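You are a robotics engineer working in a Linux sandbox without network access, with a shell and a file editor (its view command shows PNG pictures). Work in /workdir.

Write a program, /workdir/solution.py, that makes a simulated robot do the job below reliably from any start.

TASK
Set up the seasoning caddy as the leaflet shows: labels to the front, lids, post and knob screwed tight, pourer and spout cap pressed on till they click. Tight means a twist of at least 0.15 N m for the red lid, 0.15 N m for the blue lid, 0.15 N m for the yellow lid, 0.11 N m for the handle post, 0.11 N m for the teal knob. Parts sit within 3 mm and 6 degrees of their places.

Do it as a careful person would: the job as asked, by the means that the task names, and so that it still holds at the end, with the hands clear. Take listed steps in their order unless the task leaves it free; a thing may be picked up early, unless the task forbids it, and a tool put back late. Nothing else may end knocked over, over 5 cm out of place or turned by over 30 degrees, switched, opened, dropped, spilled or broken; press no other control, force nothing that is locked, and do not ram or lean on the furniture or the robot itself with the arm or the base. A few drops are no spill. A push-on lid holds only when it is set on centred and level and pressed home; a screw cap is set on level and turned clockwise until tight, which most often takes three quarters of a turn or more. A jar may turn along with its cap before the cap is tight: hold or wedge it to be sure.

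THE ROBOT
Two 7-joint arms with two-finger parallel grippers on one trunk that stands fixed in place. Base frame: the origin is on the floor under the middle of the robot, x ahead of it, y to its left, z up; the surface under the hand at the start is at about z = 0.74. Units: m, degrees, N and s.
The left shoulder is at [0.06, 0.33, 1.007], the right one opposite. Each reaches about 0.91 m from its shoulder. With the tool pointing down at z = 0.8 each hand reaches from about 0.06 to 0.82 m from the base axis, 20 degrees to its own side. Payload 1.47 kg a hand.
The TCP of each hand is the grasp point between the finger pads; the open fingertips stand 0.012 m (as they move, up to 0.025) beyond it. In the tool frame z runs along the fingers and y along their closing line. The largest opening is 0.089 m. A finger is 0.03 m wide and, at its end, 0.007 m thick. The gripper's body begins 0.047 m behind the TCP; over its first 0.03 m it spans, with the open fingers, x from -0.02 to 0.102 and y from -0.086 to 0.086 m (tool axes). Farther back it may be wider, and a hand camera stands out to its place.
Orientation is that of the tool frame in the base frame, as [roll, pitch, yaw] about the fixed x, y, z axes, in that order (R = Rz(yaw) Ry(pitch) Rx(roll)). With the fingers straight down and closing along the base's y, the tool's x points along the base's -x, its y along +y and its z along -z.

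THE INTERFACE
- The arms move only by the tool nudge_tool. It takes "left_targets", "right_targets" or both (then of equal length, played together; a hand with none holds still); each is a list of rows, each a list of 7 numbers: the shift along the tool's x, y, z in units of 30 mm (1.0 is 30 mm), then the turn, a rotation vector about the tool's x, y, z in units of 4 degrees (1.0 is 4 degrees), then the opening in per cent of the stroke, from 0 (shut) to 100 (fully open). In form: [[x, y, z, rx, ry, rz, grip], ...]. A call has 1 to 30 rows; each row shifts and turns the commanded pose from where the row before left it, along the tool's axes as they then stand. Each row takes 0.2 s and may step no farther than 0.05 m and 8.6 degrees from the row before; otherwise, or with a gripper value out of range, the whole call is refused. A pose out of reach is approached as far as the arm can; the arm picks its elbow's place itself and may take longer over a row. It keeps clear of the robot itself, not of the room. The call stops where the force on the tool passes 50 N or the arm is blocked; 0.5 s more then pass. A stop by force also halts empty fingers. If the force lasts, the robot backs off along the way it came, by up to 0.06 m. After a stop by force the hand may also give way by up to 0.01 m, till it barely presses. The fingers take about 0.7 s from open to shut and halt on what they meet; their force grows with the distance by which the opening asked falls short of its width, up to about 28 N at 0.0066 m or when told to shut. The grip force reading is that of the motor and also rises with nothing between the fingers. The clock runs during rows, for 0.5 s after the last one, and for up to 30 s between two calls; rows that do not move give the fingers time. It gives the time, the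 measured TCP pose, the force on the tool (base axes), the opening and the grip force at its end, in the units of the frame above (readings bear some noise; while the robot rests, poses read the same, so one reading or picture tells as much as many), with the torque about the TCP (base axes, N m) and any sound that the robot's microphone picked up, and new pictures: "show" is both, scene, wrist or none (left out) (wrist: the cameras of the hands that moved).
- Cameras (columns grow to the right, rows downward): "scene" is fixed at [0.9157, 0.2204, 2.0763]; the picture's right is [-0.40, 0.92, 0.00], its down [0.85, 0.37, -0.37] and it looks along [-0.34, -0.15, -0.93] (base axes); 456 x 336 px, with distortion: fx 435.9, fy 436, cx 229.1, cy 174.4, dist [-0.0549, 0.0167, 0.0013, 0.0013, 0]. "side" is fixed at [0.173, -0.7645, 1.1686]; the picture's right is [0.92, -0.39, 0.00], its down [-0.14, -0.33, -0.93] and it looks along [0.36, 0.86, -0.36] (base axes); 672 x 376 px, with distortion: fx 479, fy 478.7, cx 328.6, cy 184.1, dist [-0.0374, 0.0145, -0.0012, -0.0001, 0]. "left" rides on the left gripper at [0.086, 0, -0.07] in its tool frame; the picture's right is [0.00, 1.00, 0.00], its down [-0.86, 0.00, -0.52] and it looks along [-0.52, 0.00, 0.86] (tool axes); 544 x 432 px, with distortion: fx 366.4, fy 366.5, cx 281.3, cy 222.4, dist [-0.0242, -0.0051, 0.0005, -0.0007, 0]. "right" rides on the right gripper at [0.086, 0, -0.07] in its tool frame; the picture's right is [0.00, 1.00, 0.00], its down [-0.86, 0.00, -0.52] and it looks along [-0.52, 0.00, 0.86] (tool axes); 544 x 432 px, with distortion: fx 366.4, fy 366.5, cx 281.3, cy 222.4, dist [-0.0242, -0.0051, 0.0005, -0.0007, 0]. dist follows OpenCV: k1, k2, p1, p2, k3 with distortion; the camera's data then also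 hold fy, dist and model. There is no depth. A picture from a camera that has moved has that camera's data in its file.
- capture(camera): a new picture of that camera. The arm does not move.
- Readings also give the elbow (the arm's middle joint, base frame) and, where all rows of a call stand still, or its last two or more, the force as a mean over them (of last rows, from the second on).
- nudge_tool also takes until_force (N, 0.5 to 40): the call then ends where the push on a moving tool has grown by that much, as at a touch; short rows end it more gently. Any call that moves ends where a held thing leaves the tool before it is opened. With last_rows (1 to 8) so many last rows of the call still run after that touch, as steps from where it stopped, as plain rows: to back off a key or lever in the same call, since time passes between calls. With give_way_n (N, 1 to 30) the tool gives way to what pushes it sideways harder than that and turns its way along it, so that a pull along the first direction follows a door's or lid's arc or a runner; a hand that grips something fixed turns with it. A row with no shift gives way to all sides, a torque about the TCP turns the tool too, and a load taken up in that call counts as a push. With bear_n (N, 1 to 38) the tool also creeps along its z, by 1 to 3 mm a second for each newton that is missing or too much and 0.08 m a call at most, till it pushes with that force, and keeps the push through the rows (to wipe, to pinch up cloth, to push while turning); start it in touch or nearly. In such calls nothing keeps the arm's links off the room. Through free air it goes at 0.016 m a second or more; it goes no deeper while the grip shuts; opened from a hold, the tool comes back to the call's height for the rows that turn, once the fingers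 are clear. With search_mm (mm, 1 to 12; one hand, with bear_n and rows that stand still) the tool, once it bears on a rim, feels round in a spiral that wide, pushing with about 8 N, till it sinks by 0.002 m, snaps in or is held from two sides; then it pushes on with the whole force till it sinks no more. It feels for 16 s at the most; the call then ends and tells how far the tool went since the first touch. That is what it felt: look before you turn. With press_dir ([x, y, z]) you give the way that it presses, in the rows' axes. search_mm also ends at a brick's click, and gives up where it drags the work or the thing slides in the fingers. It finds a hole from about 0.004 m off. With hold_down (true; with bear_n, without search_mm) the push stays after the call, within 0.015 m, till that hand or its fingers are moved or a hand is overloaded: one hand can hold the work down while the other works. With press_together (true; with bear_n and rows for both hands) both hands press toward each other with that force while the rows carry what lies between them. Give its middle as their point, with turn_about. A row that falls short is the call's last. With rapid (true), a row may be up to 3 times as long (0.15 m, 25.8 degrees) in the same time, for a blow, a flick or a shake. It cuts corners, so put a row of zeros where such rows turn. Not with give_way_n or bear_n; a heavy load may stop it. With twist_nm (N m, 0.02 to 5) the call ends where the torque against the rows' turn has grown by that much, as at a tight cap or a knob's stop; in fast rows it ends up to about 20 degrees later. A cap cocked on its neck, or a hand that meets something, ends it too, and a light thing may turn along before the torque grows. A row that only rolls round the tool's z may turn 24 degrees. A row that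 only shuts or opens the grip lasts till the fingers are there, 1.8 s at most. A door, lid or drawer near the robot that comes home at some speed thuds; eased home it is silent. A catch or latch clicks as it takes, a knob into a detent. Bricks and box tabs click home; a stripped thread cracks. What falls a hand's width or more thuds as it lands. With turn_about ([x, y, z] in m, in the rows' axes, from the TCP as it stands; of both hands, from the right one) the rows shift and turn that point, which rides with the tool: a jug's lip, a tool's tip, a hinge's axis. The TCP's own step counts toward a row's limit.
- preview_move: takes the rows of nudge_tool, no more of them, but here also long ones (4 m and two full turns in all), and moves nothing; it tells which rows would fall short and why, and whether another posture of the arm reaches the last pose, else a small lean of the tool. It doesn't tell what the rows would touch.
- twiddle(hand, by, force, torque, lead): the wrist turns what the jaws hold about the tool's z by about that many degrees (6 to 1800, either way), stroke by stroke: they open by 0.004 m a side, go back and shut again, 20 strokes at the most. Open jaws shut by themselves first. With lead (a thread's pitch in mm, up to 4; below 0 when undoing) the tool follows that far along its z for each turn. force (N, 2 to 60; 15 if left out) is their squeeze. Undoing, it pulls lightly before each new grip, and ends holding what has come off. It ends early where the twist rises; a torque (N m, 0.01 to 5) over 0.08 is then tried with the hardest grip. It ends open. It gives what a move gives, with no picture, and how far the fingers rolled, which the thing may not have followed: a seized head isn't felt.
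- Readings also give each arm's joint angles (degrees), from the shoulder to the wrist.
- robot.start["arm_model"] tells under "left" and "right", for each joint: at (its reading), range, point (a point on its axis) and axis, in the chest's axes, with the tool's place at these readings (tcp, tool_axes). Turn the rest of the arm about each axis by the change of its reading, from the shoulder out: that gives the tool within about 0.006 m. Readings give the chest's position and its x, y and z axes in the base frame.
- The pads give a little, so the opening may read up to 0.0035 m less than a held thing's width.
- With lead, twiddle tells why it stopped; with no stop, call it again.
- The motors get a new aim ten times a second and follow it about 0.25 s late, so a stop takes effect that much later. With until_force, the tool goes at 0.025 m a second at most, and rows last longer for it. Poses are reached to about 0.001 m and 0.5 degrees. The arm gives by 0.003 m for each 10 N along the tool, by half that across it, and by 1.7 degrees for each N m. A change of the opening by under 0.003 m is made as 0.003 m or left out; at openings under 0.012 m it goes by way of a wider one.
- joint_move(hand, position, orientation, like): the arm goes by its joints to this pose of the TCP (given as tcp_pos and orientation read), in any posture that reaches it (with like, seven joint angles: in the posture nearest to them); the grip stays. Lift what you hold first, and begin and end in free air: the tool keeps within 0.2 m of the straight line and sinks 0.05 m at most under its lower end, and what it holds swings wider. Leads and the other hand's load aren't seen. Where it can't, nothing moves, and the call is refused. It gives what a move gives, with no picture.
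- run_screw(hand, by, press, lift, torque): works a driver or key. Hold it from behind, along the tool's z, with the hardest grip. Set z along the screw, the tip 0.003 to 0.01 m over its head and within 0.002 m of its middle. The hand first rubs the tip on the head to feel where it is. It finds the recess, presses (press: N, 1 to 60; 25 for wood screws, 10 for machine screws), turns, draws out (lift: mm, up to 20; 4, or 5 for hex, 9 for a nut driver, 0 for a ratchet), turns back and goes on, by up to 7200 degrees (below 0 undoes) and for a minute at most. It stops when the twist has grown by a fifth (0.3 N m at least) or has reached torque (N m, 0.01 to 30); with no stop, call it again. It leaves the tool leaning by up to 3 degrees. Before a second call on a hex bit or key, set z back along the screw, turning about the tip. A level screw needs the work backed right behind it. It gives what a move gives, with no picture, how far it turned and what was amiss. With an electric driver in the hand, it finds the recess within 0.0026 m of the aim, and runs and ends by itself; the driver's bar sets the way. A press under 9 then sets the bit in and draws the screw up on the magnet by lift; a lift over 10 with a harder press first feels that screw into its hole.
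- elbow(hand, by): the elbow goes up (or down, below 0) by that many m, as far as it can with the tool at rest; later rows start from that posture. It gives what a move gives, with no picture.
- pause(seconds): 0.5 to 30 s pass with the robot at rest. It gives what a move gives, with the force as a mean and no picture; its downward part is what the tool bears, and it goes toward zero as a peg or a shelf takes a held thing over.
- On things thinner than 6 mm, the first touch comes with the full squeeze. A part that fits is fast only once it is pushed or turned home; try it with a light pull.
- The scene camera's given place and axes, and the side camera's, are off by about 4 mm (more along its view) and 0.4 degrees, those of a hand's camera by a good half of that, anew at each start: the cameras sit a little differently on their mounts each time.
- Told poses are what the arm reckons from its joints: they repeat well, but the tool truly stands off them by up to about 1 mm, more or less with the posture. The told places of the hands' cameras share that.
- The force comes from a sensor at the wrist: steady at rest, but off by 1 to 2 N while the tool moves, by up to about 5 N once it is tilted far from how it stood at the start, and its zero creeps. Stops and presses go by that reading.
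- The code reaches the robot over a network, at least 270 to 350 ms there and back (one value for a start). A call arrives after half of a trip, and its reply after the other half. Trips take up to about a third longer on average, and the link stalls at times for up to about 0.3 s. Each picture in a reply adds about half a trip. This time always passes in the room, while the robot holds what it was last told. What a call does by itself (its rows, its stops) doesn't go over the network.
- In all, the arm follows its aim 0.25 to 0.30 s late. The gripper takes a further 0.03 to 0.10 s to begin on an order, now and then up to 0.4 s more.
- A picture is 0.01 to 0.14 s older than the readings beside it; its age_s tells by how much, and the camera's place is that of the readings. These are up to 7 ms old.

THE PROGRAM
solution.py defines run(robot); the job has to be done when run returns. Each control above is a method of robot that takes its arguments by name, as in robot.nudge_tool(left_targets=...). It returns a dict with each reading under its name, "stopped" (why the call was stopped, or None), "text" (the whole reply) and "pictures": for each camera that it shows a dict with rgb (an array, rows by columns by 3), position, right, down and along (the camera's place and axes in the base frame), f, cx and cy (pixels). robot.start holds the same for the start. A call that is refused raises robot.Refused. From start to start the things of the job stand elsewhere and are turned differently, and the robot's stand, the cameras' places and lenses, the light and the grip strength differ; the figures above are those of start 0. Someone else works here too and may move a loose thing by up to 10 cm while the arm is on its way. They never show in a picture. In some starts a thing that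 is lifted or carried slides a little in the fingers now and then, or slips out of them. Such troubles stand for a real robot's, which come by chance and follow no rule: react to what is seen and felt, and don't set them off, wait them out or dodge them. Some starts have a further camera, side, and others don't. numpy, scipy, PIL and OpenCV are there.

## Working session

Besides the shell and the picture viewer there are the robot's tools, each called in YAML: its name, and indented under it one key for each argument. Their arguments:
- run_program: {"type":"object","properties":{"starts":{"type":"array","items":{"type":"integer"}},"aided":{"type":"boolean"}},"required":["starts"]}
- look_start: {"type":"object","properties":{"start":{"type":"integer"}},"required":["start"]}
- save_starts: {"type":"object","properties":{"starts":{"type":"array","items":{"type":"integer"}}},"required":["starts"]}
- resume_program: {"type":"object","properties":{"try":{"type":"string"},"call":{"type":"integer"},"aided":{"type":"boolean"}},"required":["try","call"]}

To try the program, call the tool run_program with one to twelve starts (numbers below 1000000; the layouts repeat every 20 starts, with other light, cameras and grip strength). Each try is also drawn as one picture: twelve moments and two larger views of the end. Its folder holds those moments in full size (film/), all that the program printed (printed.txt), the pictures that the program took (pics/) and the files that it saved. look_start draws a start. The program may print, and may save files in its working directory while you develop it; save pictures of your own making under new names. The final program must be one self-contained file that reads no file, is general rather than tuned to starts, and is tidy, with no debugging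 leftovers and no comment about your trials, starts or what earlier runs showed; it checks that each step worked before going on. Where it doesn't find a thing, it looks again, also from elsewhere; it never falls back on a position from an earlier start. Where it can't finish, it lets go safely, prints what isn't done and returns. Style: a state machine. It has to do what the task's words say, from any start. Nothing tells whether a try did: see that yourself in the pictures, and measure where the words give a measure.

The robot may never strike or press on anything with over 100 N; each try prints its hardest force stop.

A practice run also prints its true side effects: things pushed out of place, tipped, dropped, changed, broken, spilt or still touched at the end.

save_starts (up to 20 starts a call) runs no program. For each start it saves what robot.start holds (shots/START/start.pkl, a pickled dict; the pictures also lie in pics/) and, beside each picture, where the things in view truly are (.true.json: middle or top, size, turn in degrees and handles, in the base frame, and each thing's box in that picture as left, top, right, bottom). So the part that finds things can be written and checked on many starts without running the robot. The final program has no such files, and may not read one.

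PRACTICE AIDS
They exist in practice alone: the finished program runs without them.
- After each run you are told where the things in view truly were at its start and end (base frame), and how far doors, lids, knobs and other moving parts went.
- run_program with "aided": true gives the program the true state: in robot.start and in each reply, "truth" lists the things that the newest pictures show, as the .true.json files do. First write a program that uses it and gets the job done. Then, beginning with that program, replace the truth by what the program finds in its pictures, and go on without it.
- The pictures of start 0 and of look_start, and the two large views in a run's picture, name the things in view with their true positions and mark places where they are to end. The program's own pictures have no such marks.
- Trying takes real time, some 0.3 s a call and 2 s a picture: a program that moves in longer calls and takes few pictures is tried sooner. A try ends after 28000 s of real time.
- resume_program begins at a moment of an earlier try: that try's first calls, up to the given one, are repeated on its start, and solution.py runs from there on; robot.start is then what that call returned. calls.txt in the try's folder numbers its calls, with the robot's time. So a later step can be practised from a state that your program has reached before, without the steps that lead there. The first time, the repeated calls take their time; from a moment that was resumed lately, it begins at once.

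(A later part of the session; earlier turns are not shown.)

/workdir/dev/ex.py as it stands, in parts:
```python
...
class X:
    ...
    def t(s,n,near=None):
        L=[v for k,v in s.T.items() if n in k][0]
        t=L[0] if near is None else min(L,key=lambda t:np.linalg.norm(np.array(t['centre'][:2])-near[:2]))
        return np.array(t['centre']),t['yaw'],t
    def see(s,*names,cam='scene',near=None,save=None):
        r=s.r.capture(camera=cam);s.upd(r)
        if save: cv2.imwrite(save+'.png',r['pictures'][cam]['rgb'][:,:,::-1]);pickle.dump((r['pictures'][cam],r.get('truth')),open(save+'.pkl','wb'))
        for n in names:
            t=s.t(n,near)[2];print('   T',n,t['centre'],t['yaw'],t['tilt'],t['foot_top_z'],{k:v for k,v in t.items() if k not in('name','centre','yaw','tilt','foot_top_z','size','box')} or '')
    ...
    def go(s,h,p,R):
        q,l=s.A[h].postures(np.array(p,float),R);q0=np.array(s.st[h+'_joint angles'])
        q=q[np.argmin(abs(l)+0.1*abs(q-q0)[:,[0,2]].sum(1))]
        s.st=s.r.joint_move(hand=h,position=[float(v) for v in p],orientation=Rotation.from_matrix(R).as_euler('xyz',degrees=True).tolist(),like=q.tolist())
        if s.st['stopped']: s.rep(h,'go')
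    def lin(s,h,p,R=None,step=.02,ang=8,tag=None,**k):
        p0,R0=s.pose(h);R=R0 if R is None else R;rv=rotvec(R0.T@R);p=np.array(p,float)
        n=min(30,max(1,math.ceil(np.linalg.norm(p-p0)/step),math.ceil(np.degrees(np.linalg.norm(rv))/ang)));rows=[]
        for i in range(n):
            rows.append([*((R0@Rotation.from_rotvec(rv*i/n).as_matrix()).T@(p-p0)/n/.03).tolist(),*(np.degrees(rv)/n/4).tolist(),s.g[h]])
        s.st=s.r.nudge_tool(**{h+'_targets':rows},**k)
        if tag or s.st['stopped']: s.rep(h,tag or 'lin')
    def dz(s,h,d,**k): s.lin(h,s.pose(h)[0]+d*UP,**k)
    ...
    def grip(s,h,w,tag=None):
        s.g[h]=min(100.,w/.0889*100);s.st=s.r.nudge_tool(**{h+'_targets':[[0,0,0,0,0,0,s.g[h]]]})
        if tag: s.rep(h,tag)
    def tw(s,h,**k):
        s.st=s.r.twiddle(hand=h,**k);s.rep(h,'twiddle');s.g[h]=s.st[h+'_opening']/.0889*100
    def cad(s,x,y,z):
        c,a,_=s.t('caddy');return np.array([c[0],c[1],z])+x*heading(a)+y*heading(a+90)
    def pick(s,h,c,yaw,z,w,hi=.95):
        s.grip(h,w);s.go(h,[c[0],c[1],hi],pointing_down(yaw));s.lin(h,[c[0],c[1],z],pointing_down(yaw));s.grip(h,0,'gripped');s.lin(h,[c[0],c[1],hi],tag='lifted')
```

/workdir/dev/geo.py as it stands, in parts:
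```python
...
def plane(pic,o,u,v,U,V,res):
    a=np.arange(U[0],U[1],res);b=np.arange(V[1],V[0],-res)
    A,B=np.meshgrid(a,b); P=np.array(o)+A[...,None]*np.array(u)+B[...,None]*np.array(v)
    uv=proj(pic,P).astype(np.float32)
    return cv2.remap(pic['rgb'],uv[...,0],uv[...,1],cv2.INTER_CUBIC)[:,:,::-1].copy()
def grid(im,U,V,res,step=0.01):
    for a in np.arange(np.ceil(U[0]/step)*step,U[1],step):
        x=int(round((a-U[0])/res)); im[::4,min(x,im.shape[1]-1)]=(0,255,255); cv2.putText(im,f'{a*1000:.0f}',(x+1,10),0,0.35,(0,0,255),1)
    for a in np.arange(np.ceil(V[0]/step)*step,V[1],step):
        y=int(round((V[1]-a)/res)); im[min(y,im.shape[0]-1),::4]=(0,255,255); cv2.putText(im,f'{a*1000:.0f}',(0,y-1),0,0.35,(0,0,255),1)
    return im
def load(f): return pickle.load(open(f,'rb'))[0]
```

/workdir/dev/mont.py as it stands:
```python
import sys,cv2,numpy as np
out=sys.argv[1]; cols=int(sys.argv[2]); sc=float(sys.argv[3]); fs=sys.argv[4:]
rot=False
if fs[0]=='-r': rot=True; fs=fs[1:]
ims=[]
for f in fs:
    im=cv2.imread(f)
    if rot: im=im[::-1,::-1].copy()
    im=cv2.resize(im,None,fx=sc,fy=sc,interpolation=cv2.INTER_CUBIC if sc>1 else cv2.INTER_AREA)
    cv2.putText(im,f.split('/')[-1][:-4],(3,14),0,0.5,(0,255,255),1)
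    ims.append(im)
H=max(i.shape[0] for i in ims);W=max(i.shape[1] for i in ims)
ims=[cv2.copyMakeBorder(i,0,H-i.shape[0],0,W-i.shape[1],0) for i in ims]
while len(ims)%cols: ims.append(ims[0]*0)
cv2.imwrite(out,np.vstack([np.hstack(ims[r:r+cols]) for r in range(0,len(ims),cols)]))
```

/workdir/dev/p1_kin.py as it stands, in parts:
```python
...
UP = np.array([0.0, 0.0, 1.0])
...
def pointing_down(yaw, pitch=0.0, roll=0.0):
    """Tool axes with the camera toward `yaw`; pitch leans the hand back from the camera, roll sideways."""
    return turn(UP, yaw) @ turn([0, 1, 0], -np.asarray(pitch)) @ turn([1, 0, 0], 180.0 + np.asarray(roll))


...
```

resume_program:
  try: "012_start5"
  call: 205
  aided: true

```text
start 5: the program ran to its end; ended at 656 s after 68 calls; force stops 0; side effects: none; picture: runs/013_start5/film.png
truly, at the start (base frame, m): bamboo caddy base middle [0.586, 0.134, 0.769], turned -90.0 degrees; garlic shaker middle [0.454, 0.466, 0.783], turned 11.0 degrees; sifter top middle [0.672, 0.436, 0.748], turned -85.0 degrees; salt shaker middle [0.587, 0.432, 0.783], turned 20.0 degrees; sifter top middle [0.487, 0.283, 0.748], turned -134.0 degrees; pepper shaker middle [0.688, 0.079, 0.783], turned 161.0 degrees; sifter top middle [0.676, -0.069, 0.748], turned -27.0 degrees; oyster sauce cruet middle [0.396, 0.321, 0.796], turned 77.0 degrees; teal spice spoon middle [0.488, -0.255, 0.802], turned -82.0 degrees; red lid middle [0.428, 0.031, 0.752], turned -63.0 degrees; blue lid middle [0.403, 0.104, 0.752], turned -107.0 degrees; yellow lid middle [0.438, 0.209, 0.752], turned -125.0 degrees; green pourer middle [0.519, -0.085, 0.759], turned -52.0 degrees; black spout cap middle [0.432, -0.034, 0.751], turned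 -106.0 degrees; handle post middle [0.687, -0.015, 0.811], turned -88.0 degrees; teal knob middle [0.405, -0.109, 0.757], turned -13.0 degrees
truly, at the end (base frame, m): bamboo caddy base middle [0.586, 0.134, 0.769], turned -90.0 degrees; garlic shaker middle [0.587, 0.259, 0.793], turned -93.0 degrees; salt shaker middle [0.586, 0.189, 0.793], turned -90.0 degrees; pepper shaker middle [0.587, 0.08, 0.793], turned -90.0 degrees; sifter top middle [0.676, -0.069, 0.748], turned -27.0 degrees; oyster sauce cruet middle [0.586, 0.01, 0.806], turned -90.0 degrees; teal spice spoon middle [0.488, -0.255, 0.802], turned -82.0 degrees; red lid middle [0.587, 0.259, 0.836], turned 137.0 degrees; blue lid middle [0.586, 0.189, 0.836], turned 154.0 degrees; yellow lid middle [0.438, 0.209, 0.752], turned -125.0 degrees; green pourer middle [0.586, 0.01, 0.869], turned 70.0 degrees; black spout cap middle [0.586, 0.01, 0.885], turned -15.0 degrees; handle post middle [0.606, 0.134, 0.841], turned 97.0 degrees; teal knob middle [0.606, 0.134, 0.922], turned 20.0 degrees; leaflet middle [0.862, 0.15, 0.873], turned -85.0 degrees; brass bearing middle [0.42, -0.4, 0.749], turned -90.0 degrees
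 -0.2] M [-0.01, -0.01, 0.01] w 0.0248 27.7 
up t 423.9 [ 0.6762 -0.0149  0.9901] yaw -29.8 F [0.1, -0.2, -1.0] M [0.01, 0.01, 0.01] w 0.0248 27.6 
lin t 431.1 [0.4507 0.2994 0.8495] yaw -30.2 F [-0.4, 0.0, 0.6] M [0.03, -0.02, 0.01] w 0.0248 27.5 ["stopped in row 6 (left hand): the force on the tool changed by as much as was asked; the commanded pose now lies on the row's line, as far along as the tool got"]
   T post [0.45, 0.299, 0.811] -88.0 0 [0.74, 0.882] 
gripped t 441.8 [0.45   0.2989 0.8605] yaw 0.3 F [-0.2, -0.2, -0.2] M [-0.02, -0.03, 0.01] w 0.0245 27.5 
lifted t 444.4 [0.4498 0.2995 1.02  ] yaw 0.3 F [0.1, 0.0, -0.7] M [0.0, 0.01, 0.0] w 0.0245 28.0 
   T post [0.609, 0.133, 0.87] -88.0 0 [0.799, 0.941] 
down t 453.5 [0.6087 0.1333 0.9044] yaw 0.0 F [0.2, -0.1, -0.3] M [0.0, -0.03, 0.01] w 0.0245 27.3 ["stopped in row 10 (left hand): the force on the tool changed by as much as was asked; the commanded pose now lies on the row's line, as far along as the tool got"]
   T post [0.609, 0.133, 0.855] -88.0 0 [0.784, 0.926] 
twiddle t 519.0 [0.6064 0.1338 0.9007] yaw 159.4 F [0.0, -0.2, -0.2] M [0.02, 0.01, 0.01] w 0.0377 0.1 ['fingers rolled: 1100.0', 'strokes: 7']
   T post [0.606, 0.134, 0.842] -110.0 0 [0.771, 0.913] 
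[0.03, 0.02, 0.03, 0.03, 0.02, 0.03, 0.02, 0.02, 0.03, 0.02, 0.02, 0.03] [179.5, -0.4, 151.3]
   T post [0.606, 0.134, 0.842] -118.0 0 [0.771, 0.913] 
   T caddy [0.586, 0.134, 0.769] -90.0 0 [0.74, 0.798] 
gripped t 553.9 [ 0.4041 -0.1085  0.7831] yaw -60.4 F [0.1, 0.0, -0.2] M [-0.01, 0.02, 0.01] w 0.0422 27.7 
lifted t 557.1 [ 0.4048 -0.1087  1.0007] yaw -60.4 F [0.2, -0.2, -0.4] M [0.02, 0.03, 0.0] w 0.0422 27.4 
   T knob [0.61, 0.137, 0.938] 48.0 0 [0.921, 0.956] 
down t 564.7 [0.6088 0.1362 0.9561] yaw 0.3 F [-0.1, -0.2, 0.2] M [0.01, 0.02, 0.01] w 0.0422 27.5 ["stopped in row 7 (left hand): the force on the tool changed by as much as was asked; the commanded pose now lies on the row's line, as far along as the tool got"]
   T knob [0.61, 0.136, 0.93] 48.0 0 [0.913, 0.947] 
twiddle t 631.4 [0.6061 0.1341 0.9534] yaw 160.0 F [-0.1, -0.1, -0.1] M [0.01, -0.01, 0.0] w 0.0615 0.2 ['fingers rolled: 1100.0', 'strokes: 7']
   T knob [0.606, 0.134, 0.922] 28.0 0 [0.905, 0.939] 
[0.02, 0.02, 0.03, 0.02, 0.03, 0.03, 0.02, 0.03, 0.02, 0.03, 0.02, 0.02] [179.5, -0.1, 151.7]
   T knob [0.606, 0.134, 0.922] 20.0 0 [0.905, 0.939] 
   T post [0.606, 0.134, 0.841] 97.0 0 [0.77, 0.912] 
   T caddy [0.586, 0.134, 0.769] -90.0 0 [0.74, 0.798]
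```

```bash
cd /workdir; d=$(ls -d runs/* | tail -1); cat $d/printed.txt | head -10 | cut -c1-250; tail -2 $d/calls.txt
```

```text
g t 421.4 [ 0.6871 -0.0146  0.8494] yaw -30.3 F [0.1, -0.2, -0.2] M [-0.01, -0.01, 0.01] w 0.0248 27.7 
up t 423.9 [ 0.6762 -0.0149  0.9901] yaw -29.8 F [0.1, -0.2, -1.0] M [0.01, 0.01, 0.01] w 0.0248 27.6 
lin t 431.1 [0.4507 0.2994 0.8495] yaw -30.2 F [-0.4, 0.0, 0.6] M [0.03, -0.02, 0.01] w 0.0248 27.5 ["stopped in row 6 (left hand): the force on the tool changed by as much as was asked; the commanded pose now lies on the row's line, as far along as 
   T post [0.45, 0.299, 0.811] -88.0 0 [0.74, 0.882] 
gripped t 441.8 [0.45   0.2989 0.8605] yaw 0.3 F [-0.2, -0.2, -0.2] M [-0.02, -0.03, 0.01] w 0.0245 27.5 
lifted t 444.4 [0.4498 0.2995 1.02  ] yaw 0.3 F [0.1, 0.0, -0.7] M [0.0, 0.01, 0.0] w 0.0245 28.0 
   T post [0.609, 0.133, 0.87] -88.0 0 [0.799, 0.941] 
down t 453.5 [0.6087 0.1333 0.9044] yaw 0.0 F [0.2, -0.1, -0.3] M [0.0, -0.03, 0.01] w 0.0245 27.3 ["stopped in row 10 (left hand): the force on the tool changed by as much as was asked; the commanded pose now lies on the row's line, as far along as 
   T post [0.609, 0.133, 0.855] -88.0 0 [0.784, 0.926] 
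twiddle t 519.0 [0.6064 0.1338 0.9007] yaw 159.4 F [0.0, -0.2, -0.2] M [0.02, 0.01, 0.01] w 0.0377 0.1 ['fingers rolled: 1100.0', 'strokes: 7']
272 655.3 s nudge_tool
273 655.6 s capture
```

```bash
cd /workdir
cat dev/p1_kin.py dev/ex.py > solution.py; cat >> solution.py <<'E'
def run(robot):
    x=X(robot);h='left';x.see();cy=x.t('caddy')[1]
    def ramp(step,n):
        x.grip(h,0);o=[]
        for i in range(n):
            x.st=robot.nudge_tool(left_targets=[[0,0,0,0,0,step/4,0]]+[[0]*7]*2);o.append(x.st['left_moment'][2])
            ex=[l for l in x.st['text'].split('\n') if not l.startswith(('left','right','time','chest'))]
            if ex:o.append(ex)
        print(o,x.st['left_orientation'])
    d=x.cad(0,.020,.947);x.go(h,d+.06*UP,pointing_down(0));x.lin(h,d,pointing_down(0))
    x.tw(h,by=1800,force=28,torque=.2,lead=4);x.see('knob','post',cam=h);ramp(1.5,16)
    x.grip(h,.06);x.dz(h,.05);x.see('knob','post','caddy',cam=h,save='done_knob')
    x.go(h,[.35,.3,1.05],pointing_down(0))
    h='right';c,a,_=x.t('spoon')
    for i,(yaw,pit) in enumerate([(a-90,0),(a-90,40),(a+90,0),(a,30)]):
        R=pointing_down(yaw,-pit);al=R@[-.516,0,.857];p=c+.035*UP-al*.18-R@[.086,0,-.07]
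        try:x.go(h,p+.06*UP,R);x.go(h,p,R);x.see(cam=h,save=f'spoon{i}');x.dz(h,.06)
        except Exception as e:print(e)
    x.pick(h,c,a+90,.862,.05,1.0);x.see('spoon',cam=h,save='hold_spoon')
    d=x.cad(0,-.034,.93);R=pointing_down(cy+90,-12)
E
python3 - <<'E'
import sys;sys.path.insert(0,'dev')
from geo import *
a=cv2.imread('runs/002_start0/leaf4.png')[::-1,::-1];b=cv2.imread('runs/002_start0/leaf3.png')[::-1,::-1]
cv2.imwrite('/tmp/b.png',np.hstack([cv2.resize(a[160:290,200:310],None,fx=4,fy=4,interpolation=cv2.INTER_LANCZOS4),cv2.resize(a[190:320,0:110],None,fx=4,fy=4,interpolation=cv2.INTER_LANCZOS4),cv2.resize(b[150:280,200:310],None,fx=4,fy=4,interpolation=cv2.INTER_LANCZOS4)]))
E
```

```text
(no output)
```

resume_program:
  try: "013_start5"
  call: 272
  aided: true

```text
start 5: the program ran to its end; ended at 808 s after 48 calls; force stops 0; side effects: caddy spoon is still touched; picture: runs/014_start5/film.png
truly, at the start (base frame, m): bamboo caddy base middle [0.586, 0.134, 0.769], turned -90.0 degrees; garlic shaker middle [0.454, 0.466, 0.783], turned 11.0 degrees; sifter top middle [0.672, 0.436, 0.748], turned -85.0 degrees; salt shaker middle [0.587, 0.432, 0.783], turned 20.0 degrees; sifter top middle [0.487, 0.283, 0.748], turned -134.0 degrees; pepper shaker middle [0.688, 0.079, 0.783], turned 161.0 degrees; sifter top middle [0.676, -0.069, 0.748], turned -27.0 degrees; oyster sauce cruet middle [0.396, 0.321, 0.796], turned 77.0 degrees; teal spice spoon middle [0.488, -0.255, 0.802], turned -82.0 degrees; red lid middle [0.428, 0.031, 0.752], turned -63.0 degrees; blue lid middle [0.403, 0.104, 0.752], turned -107.0 degrees; yellow lid middle [0.438, 0.209, 0.752], turned -125.0 degrees; green pourer middle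 [0.519, -0.085, 0.759], turned -52.0 degrees; black spout cap middle [0.432, -0.034, 0.751], turned -106.0 degrees; handle post middle [0.687, -0.015, 0.811], turned -88.0 degrees; teal knob middle [0.405, -0.109, 0.757], turned -13.0 degrees
truly, at the end (base frame, m): bamboo caddy base middle [0.586, 0.134, 0.769], turned -90.0 degrees; garlic shaker middle [0.587, 0.259, 0.793], turned -93.0 degrees; salt shaker middle [0.586, 0.189, 0.793], turned -90.0 degrees; pepper shaker middle [0.587, 0.08, 0.793], turned -90.0 degrees; sifter top middle [0.676, -0.069, 0.748], turned -27.0 degrees; oyster sauce cruet middle [0.586, 0.01, 0.806], turned -90.0 degrees; teal spice spoon middle [0.489, -0.255, 0.94], turned -82.0 degrees; red lid middle [0.587, 0.259, 0.836], turned 137.0 degrees; blue lid middle [0.586, 0.189, 0.836], turned 154.0 degrees; yellow lid middle [0.438, 0.209, 0.752], turned -125.0 degrees; green pourer middle [0.586, 0.01, 0.869], turned 70.0 degrees; black spout cap middle [0.586, 0.01, 0.885], turned -15.0 degrees; handle post middle [0.606, 0.134, 0.841], turned 97.0 degrees; teal knob middle [0.606, 0.134, 0.918], turned -24.0 degrees; spoon block middle [0.487, -0.255, 0.755], turned -82.0 degrees; brass bearing middle [0.49, -0.4, 0.749], turned -90.0 degrees
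twiddle t 729.0 [0.6064 0.1339 0.9448] yaw 159.5 F [-0.1, -0.2, -0.1] M [0.02, 0.0, 0.01] w 0.0615 0.1 ['fingers rolled: 1100.0', 'strokes: 7']
   T knob [0.606, 0.134, 0.919] 0.0 0 [0.902, 0.936] 
   T post [0.606, 0.134, 0.841] 97.0 0 [0.77, 0.912] 
[0.02, 0.02, 0.04, 0.03, 0.01, 0.02, 0.02, 0.03, 0.02, 0.02, 0.02, 0.02, 0.01, 0.03, 0.02, 0.02] [179.6, -0.4, 135.7]
   T knob [0.606, 0.134, 0.918] -24.0 0 [0.901, 0.935] 
   T post [0.606, 0.134, 0.841] 97.0 0 [0.77, 0.912] 
   T caddy [0.586, 0.134, 0.769] -90.0 0 [0.74, 0.798] 
gripped t 804.7 [ 0.4871 -0.2556  0.8623] yaw 8.0 F [0.0, 0.1, -0.3] M [-0.03, -0.01, 0.0] w 0.0275 28.0 
lifted t 807.0 [ 0.4876 -0.2548  0.9999] yaw 8.0 F [-0.3, 0.3, -0.8] M [-0.03, -0.07, -0.01] w 0.0275 27.6 
   T spoon [0.489, -0.255, 0.94] -82.0 0 [0.883, 0.997]
```

```bash
cd /workdir; d=$(ls -d runs/* | tail -1); tail -2 $d/calls.txt; cd $d; python3 ../../dev/mont.py /tmp/a.png 3 0.9 -r done_knob.png spoon?.png hold_spoon.png; python3 -c "
import cv2,numpy as np
a=cv2.imread('/tmp/a.png');b=cv2.imread('/tmp/b.png');cv2.imwrite('/tmp/a.png',np.vstack([a,cv2.copyMakeBorder(b,0,0,0,a.shape[1]-b.shape[1],0)]))"
```

```text
319 807.0 s nudge_tool
320 807.4 s capture
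```

View /tmp/a.png

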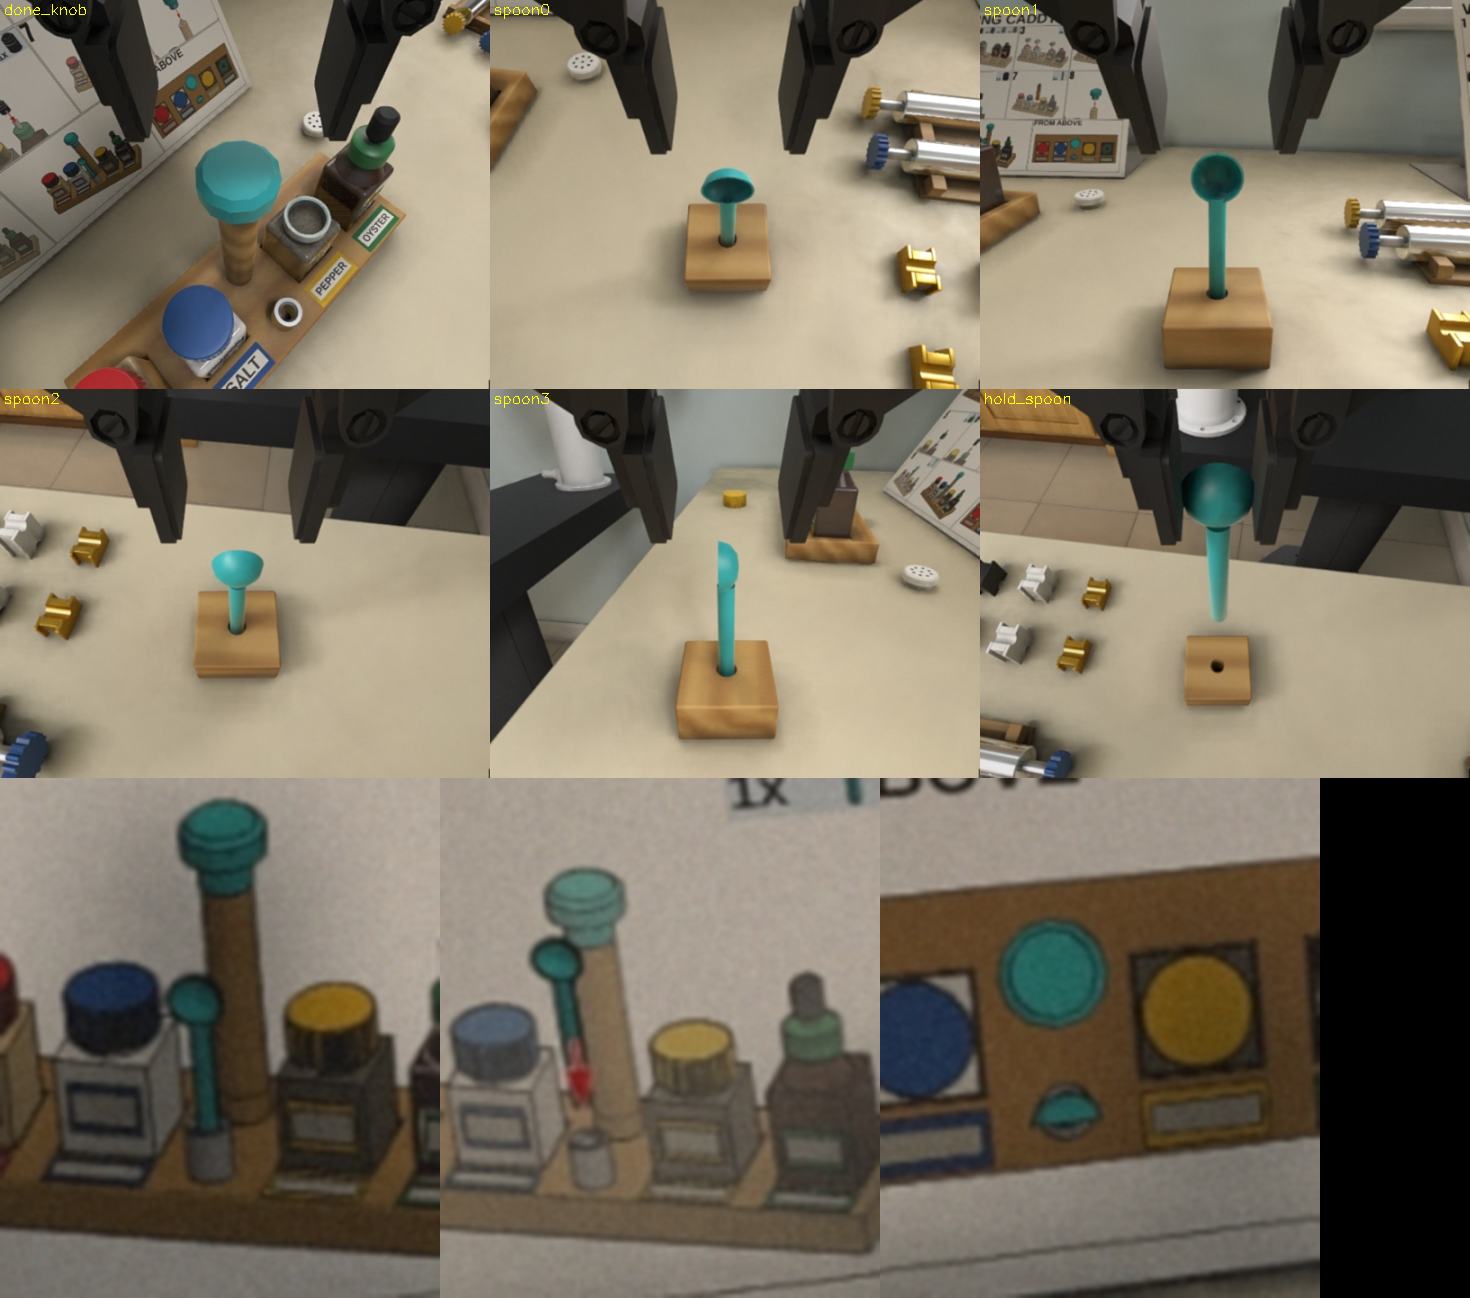

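```bash
cd /workdir
cat dev/p1_kin.py dev/ex.py > solution.py; cat >> solution.py <<'E'
import time
def run(robot):
    x=X(robot);h='right';x.see();cy=x.t('caddy')[1];x.g[h]=0
    d=x.cad(0,-.034,.925);R=pointing_down(cy+90);x.go(h,d+[-.03,-.02,.06],R);x.lin(h,d,R);x.see('spoon',cam=h,save='hold_spoon')
    x.dz(h,-.045,until_force=2,step=.002,tag='down');x.see('spoon',cam=h)
    x.grip(h,.04);x.dz(h,.05);x.see('spoon',cam=h,save='done_spoon');x.go(h,[.35,-.35,1.05],pointing_down(0))
    h='left'
    def ramp(step,n):
        x.grip(h,0);o=[]
        for i in range(n):
            x.st=robot.nudge_tool(left_targets=[[0,0,0,0,0,step/4,0]]+[[0]*7]*2);o.append(x.st['left_moment'][2])
            ex=[l for l in x.st['text'].split('\n') if not l.startswith(('left','right','time','chest'))]
            if ex:o.append(ex)
        print(o,x.st['left_orientation'])
    d=x.cad(0,.020,.944);x.go(h,d+.06*UP,pointing_down(0));x.lin(h,d,pointing_down(0));t=time.time();print(x.st['left_joint angles'])
    x.tw(h,by=1800,force=28,torque=.2,lead=1.25);print(time.time()-t,x.st['left_joint angles']);x.see('knob','post',cam=h);ramp(1,24)
    x.grip(h,.06);x.dz(h,.05);x.see('knob','post','caddy','spoon',cam=h,save='done_knob')
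E
```

```text
(no output)
```

resume_program:
  try: "014_start5"
  call: 319
  aided: true

```text
start 5: the program ran to its end; ended at 899 s after 42 calls; force stops 0; side effects: none; picture: runs/015_start5/film.png
truly, at the start (base frame, m): bamboo caddy base middle [0.586, 0.134, 0.769], turned -90.0 degrees; garlic shaker middle [0.454, 0.466, 0.783], turned 11.0 degrees; sifter top middle [0.672, 0.436, 0.748], turned -85.0 degrees; salt shaker middle [0.587, 0.432, 0.783], turned 20.0 degrees; sifter top middle [0.487, 0.283, 0.748], turned -134.0 degrees; pepper shaker middle [0.688, 0.079, 0.783], turned 161.0 degrees; sifter top middle [0.676, -0.069, 0.748], turned -27.0 degrees; oyster sauce cruet middle [0.396, 0.321, 0.796], turned 77.0 degrees; teal spice spoon middle [0.488, -0.255, 0.802], turned -82.0 degrees; red lid middle [0.428, 0.031, 0.752], turned -63.0 degrees; blue lid middle [0.403, 0.104, 0.752], turned -107.0 degrees; yellow lid middle [0.438, 0.209, 0.752], turned -125.0 degrees; green pourer middle [0.519, -0.085, 0.759], turned -52.0 degrees; black spout cap middle [0.432, -0.034, 0.751], turned -106.0 degrees; handle post middle [0.687, -0.015, 0.811], turned -88.0 degrees; teal knob middle [0.405, -0.109, 0.757], turned -13.0 degrees
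truly, at the end (base frame, m): bamboo caddy base middle [0.586, 0.134, 0.769], turned -90.0 degrees; garlic shaker middle [0.587, 0.259, 0.793], turned -93.0 degrees; salt shaker middle [0.586, 0.189, 0.793], turned -90.0 degrees; pepper shaker middle [0.587, 0.08, 0.793], turned -90.0 degrees; sifter top middle [0.676, -0.069, 0.748], turned -27.0 degrees; oyster sauce cruet middle [0.586, 0.01, 0.806], turned -90.0 degrees; teal spice spoon middle [0.553, 0.135, 0.827], turned -90.0 degrees; red lid middle [0.587, 0.259, 0.836], turned 137.0 degrees; blue lid middle [0.586, 0.189, 0.836], turned 154.0 degrees; yellow lid middle [0.438, 0.209, 0.752], turned -125.0 degrees; green pourer middle [0.586, 0.01, 0.869], turned 70.0 degrees; black spout cap middle [0.586, 0.01, 0.885], turned -15.0 degrees; handle post middle [0.606, 0.134, 0.841], turned 70.0 degrees; teal knob middle [0.606, 0.134, 0.917], turned 37.0 degrees; leaflet middle [0.862, 0.15, 0.873], turned -85.0 degrees; brass bearing middle [0.42, -0.4, 0.749], turned -90.0 degrees
   T spoon [0.552, 0.134, 0.864] -90.0 0 [0.807, 0.921] 
down t 818.8 [0.5516 0.1346 0.8867] yaw 0.0 F [0.0, 0.0, -0.1] M [-0.01, -0.02, -0.01] w 0.0275 27.6 ["stopped in row 22 (right hand): the force on the tool changed by as much as was asked; the commanded pose now lies on the row's line, as far along as the tool got"]
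   T spoon [0.553, 0.135, 0.827] -90.0 0 [0.77, 0.884] 
   T spoon [0.553, 0.135, 0.827] -90.0 0 [0.77, 0.884] 
[15.5, 22.3, 5.1, 91.6, -2.2, 66.3, 21.0]
twiddle t 857.2 [0.6063 0.134  0.9434] yaw -60.1 F [-0.4, -0.4, -0.3] M [0.04, -0.05, 0.01] w 0.0615 0.0 ['fingers rolled: 278.0', 'strokes: 4', 'stopped: the twist at the wrist rose to the torque asked for']
41.661765575408936 [8.5, 23.0, 13.5, 91.2, -5.4, 66.7, -37.0]
   T knob [0.606, 0.134, 0.917] 39.0 0 [0.9, 0.934] 
   T post [0.606, 0.134, 0.841] 71.0 0 [0.77, 0.912] 
[0.2, 0.2, 0.18, 0.54, 0.9, 0.87, 0.85, 0.83, 0.81, 0.77, 0.77, 0.74, 0.71, 0.68, 0.69, 0.63, 0.63, 0.54, 0.55, 0.44, 0.43, 0.49, 0.55, 0.63] [179.5, -0.1, -83.1]
   T knob [0.606, 0.134, 0.917] 37.0 0 [0.9, 0.934] 
   T post [0.606, 0.134, 0.841] 70.0 0 [0.77, 0.912] 
   T caddy [0.586, 0.134, 0.769] -90.0 0 [0.74, 0.798] 
   T spoon [0.553, 0.135, 0.827] -90.0 0 [0.77, 0.884]
```

```bash
cd /workdir
cd dev; python3 -c "
from geo import *
ims=[]
def face(f,c,yaw,off):
    pic=load(f);a=np.radians(yaw);n=np.array([np.cos(a),np.sin(a),0]);u=np.array([-n[1],n[0],0]);U=(-.035,.035);V=(-.005,.12)
    ims.append(grid(plane(pic,np.array(c)+off*n,u,[0,0,1],U,V,.00025),U,V,.00025,.01))
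R='../runs/003_start0/'
face(R+'cruet2.pkl',[.629,.253,.74],179,.023);face(R+'cruet2.pkl',[.629,.253,.74],150,0);face(R+'salt.pkl',[.53,.221,.74],141,.023);face(R+'pepper.pkl',[.502,.423,.74],-114,.023)
def top(f,c):
    U=(-.035,.035);V=(-.0625,.0625);ims.append(grid(plane(load(f),c,[0,-1,0],[1,0,0],U,V,.00025),U,V,.00025,.01))
top(R+'salt_top.pkl',[.53,.221,.826]);top(R+'cruet.pkl',[.629,.253,.852]);top(R+'sifter.pkl',[.461,-.206,.757])
h=min(i.shape[0] for i in ims)
cv2.imwrite('/tmp/a.png',np.hstack([i[:h] for i in ims]))
import json,glob
for f in glob.glob('../runs/01[345]*/*.pkl'):
    for t in pickle.load(open(f,'rb'))[1] or []:
        if t['name'] in('leaflet','spoon block'): print(t)
" | sort -u
```

```text
{'name': 'leaflet', 'centre': [0.862, 0.15, 0.873], 'size': [0.42, 0.193, 0.265], 'yaw': -85.0, 'tilt': 0, 'foot_top_z': [0.74, 1.005]}
{'name': 'spoon block', 'centre': [0.487, -0.255, 0.755], 'size': [0.06, 0.06, 0.03], 'yaw': -82.0, 'tilt': 0, 'foot_top_z': [0.74, 0.77]}
```

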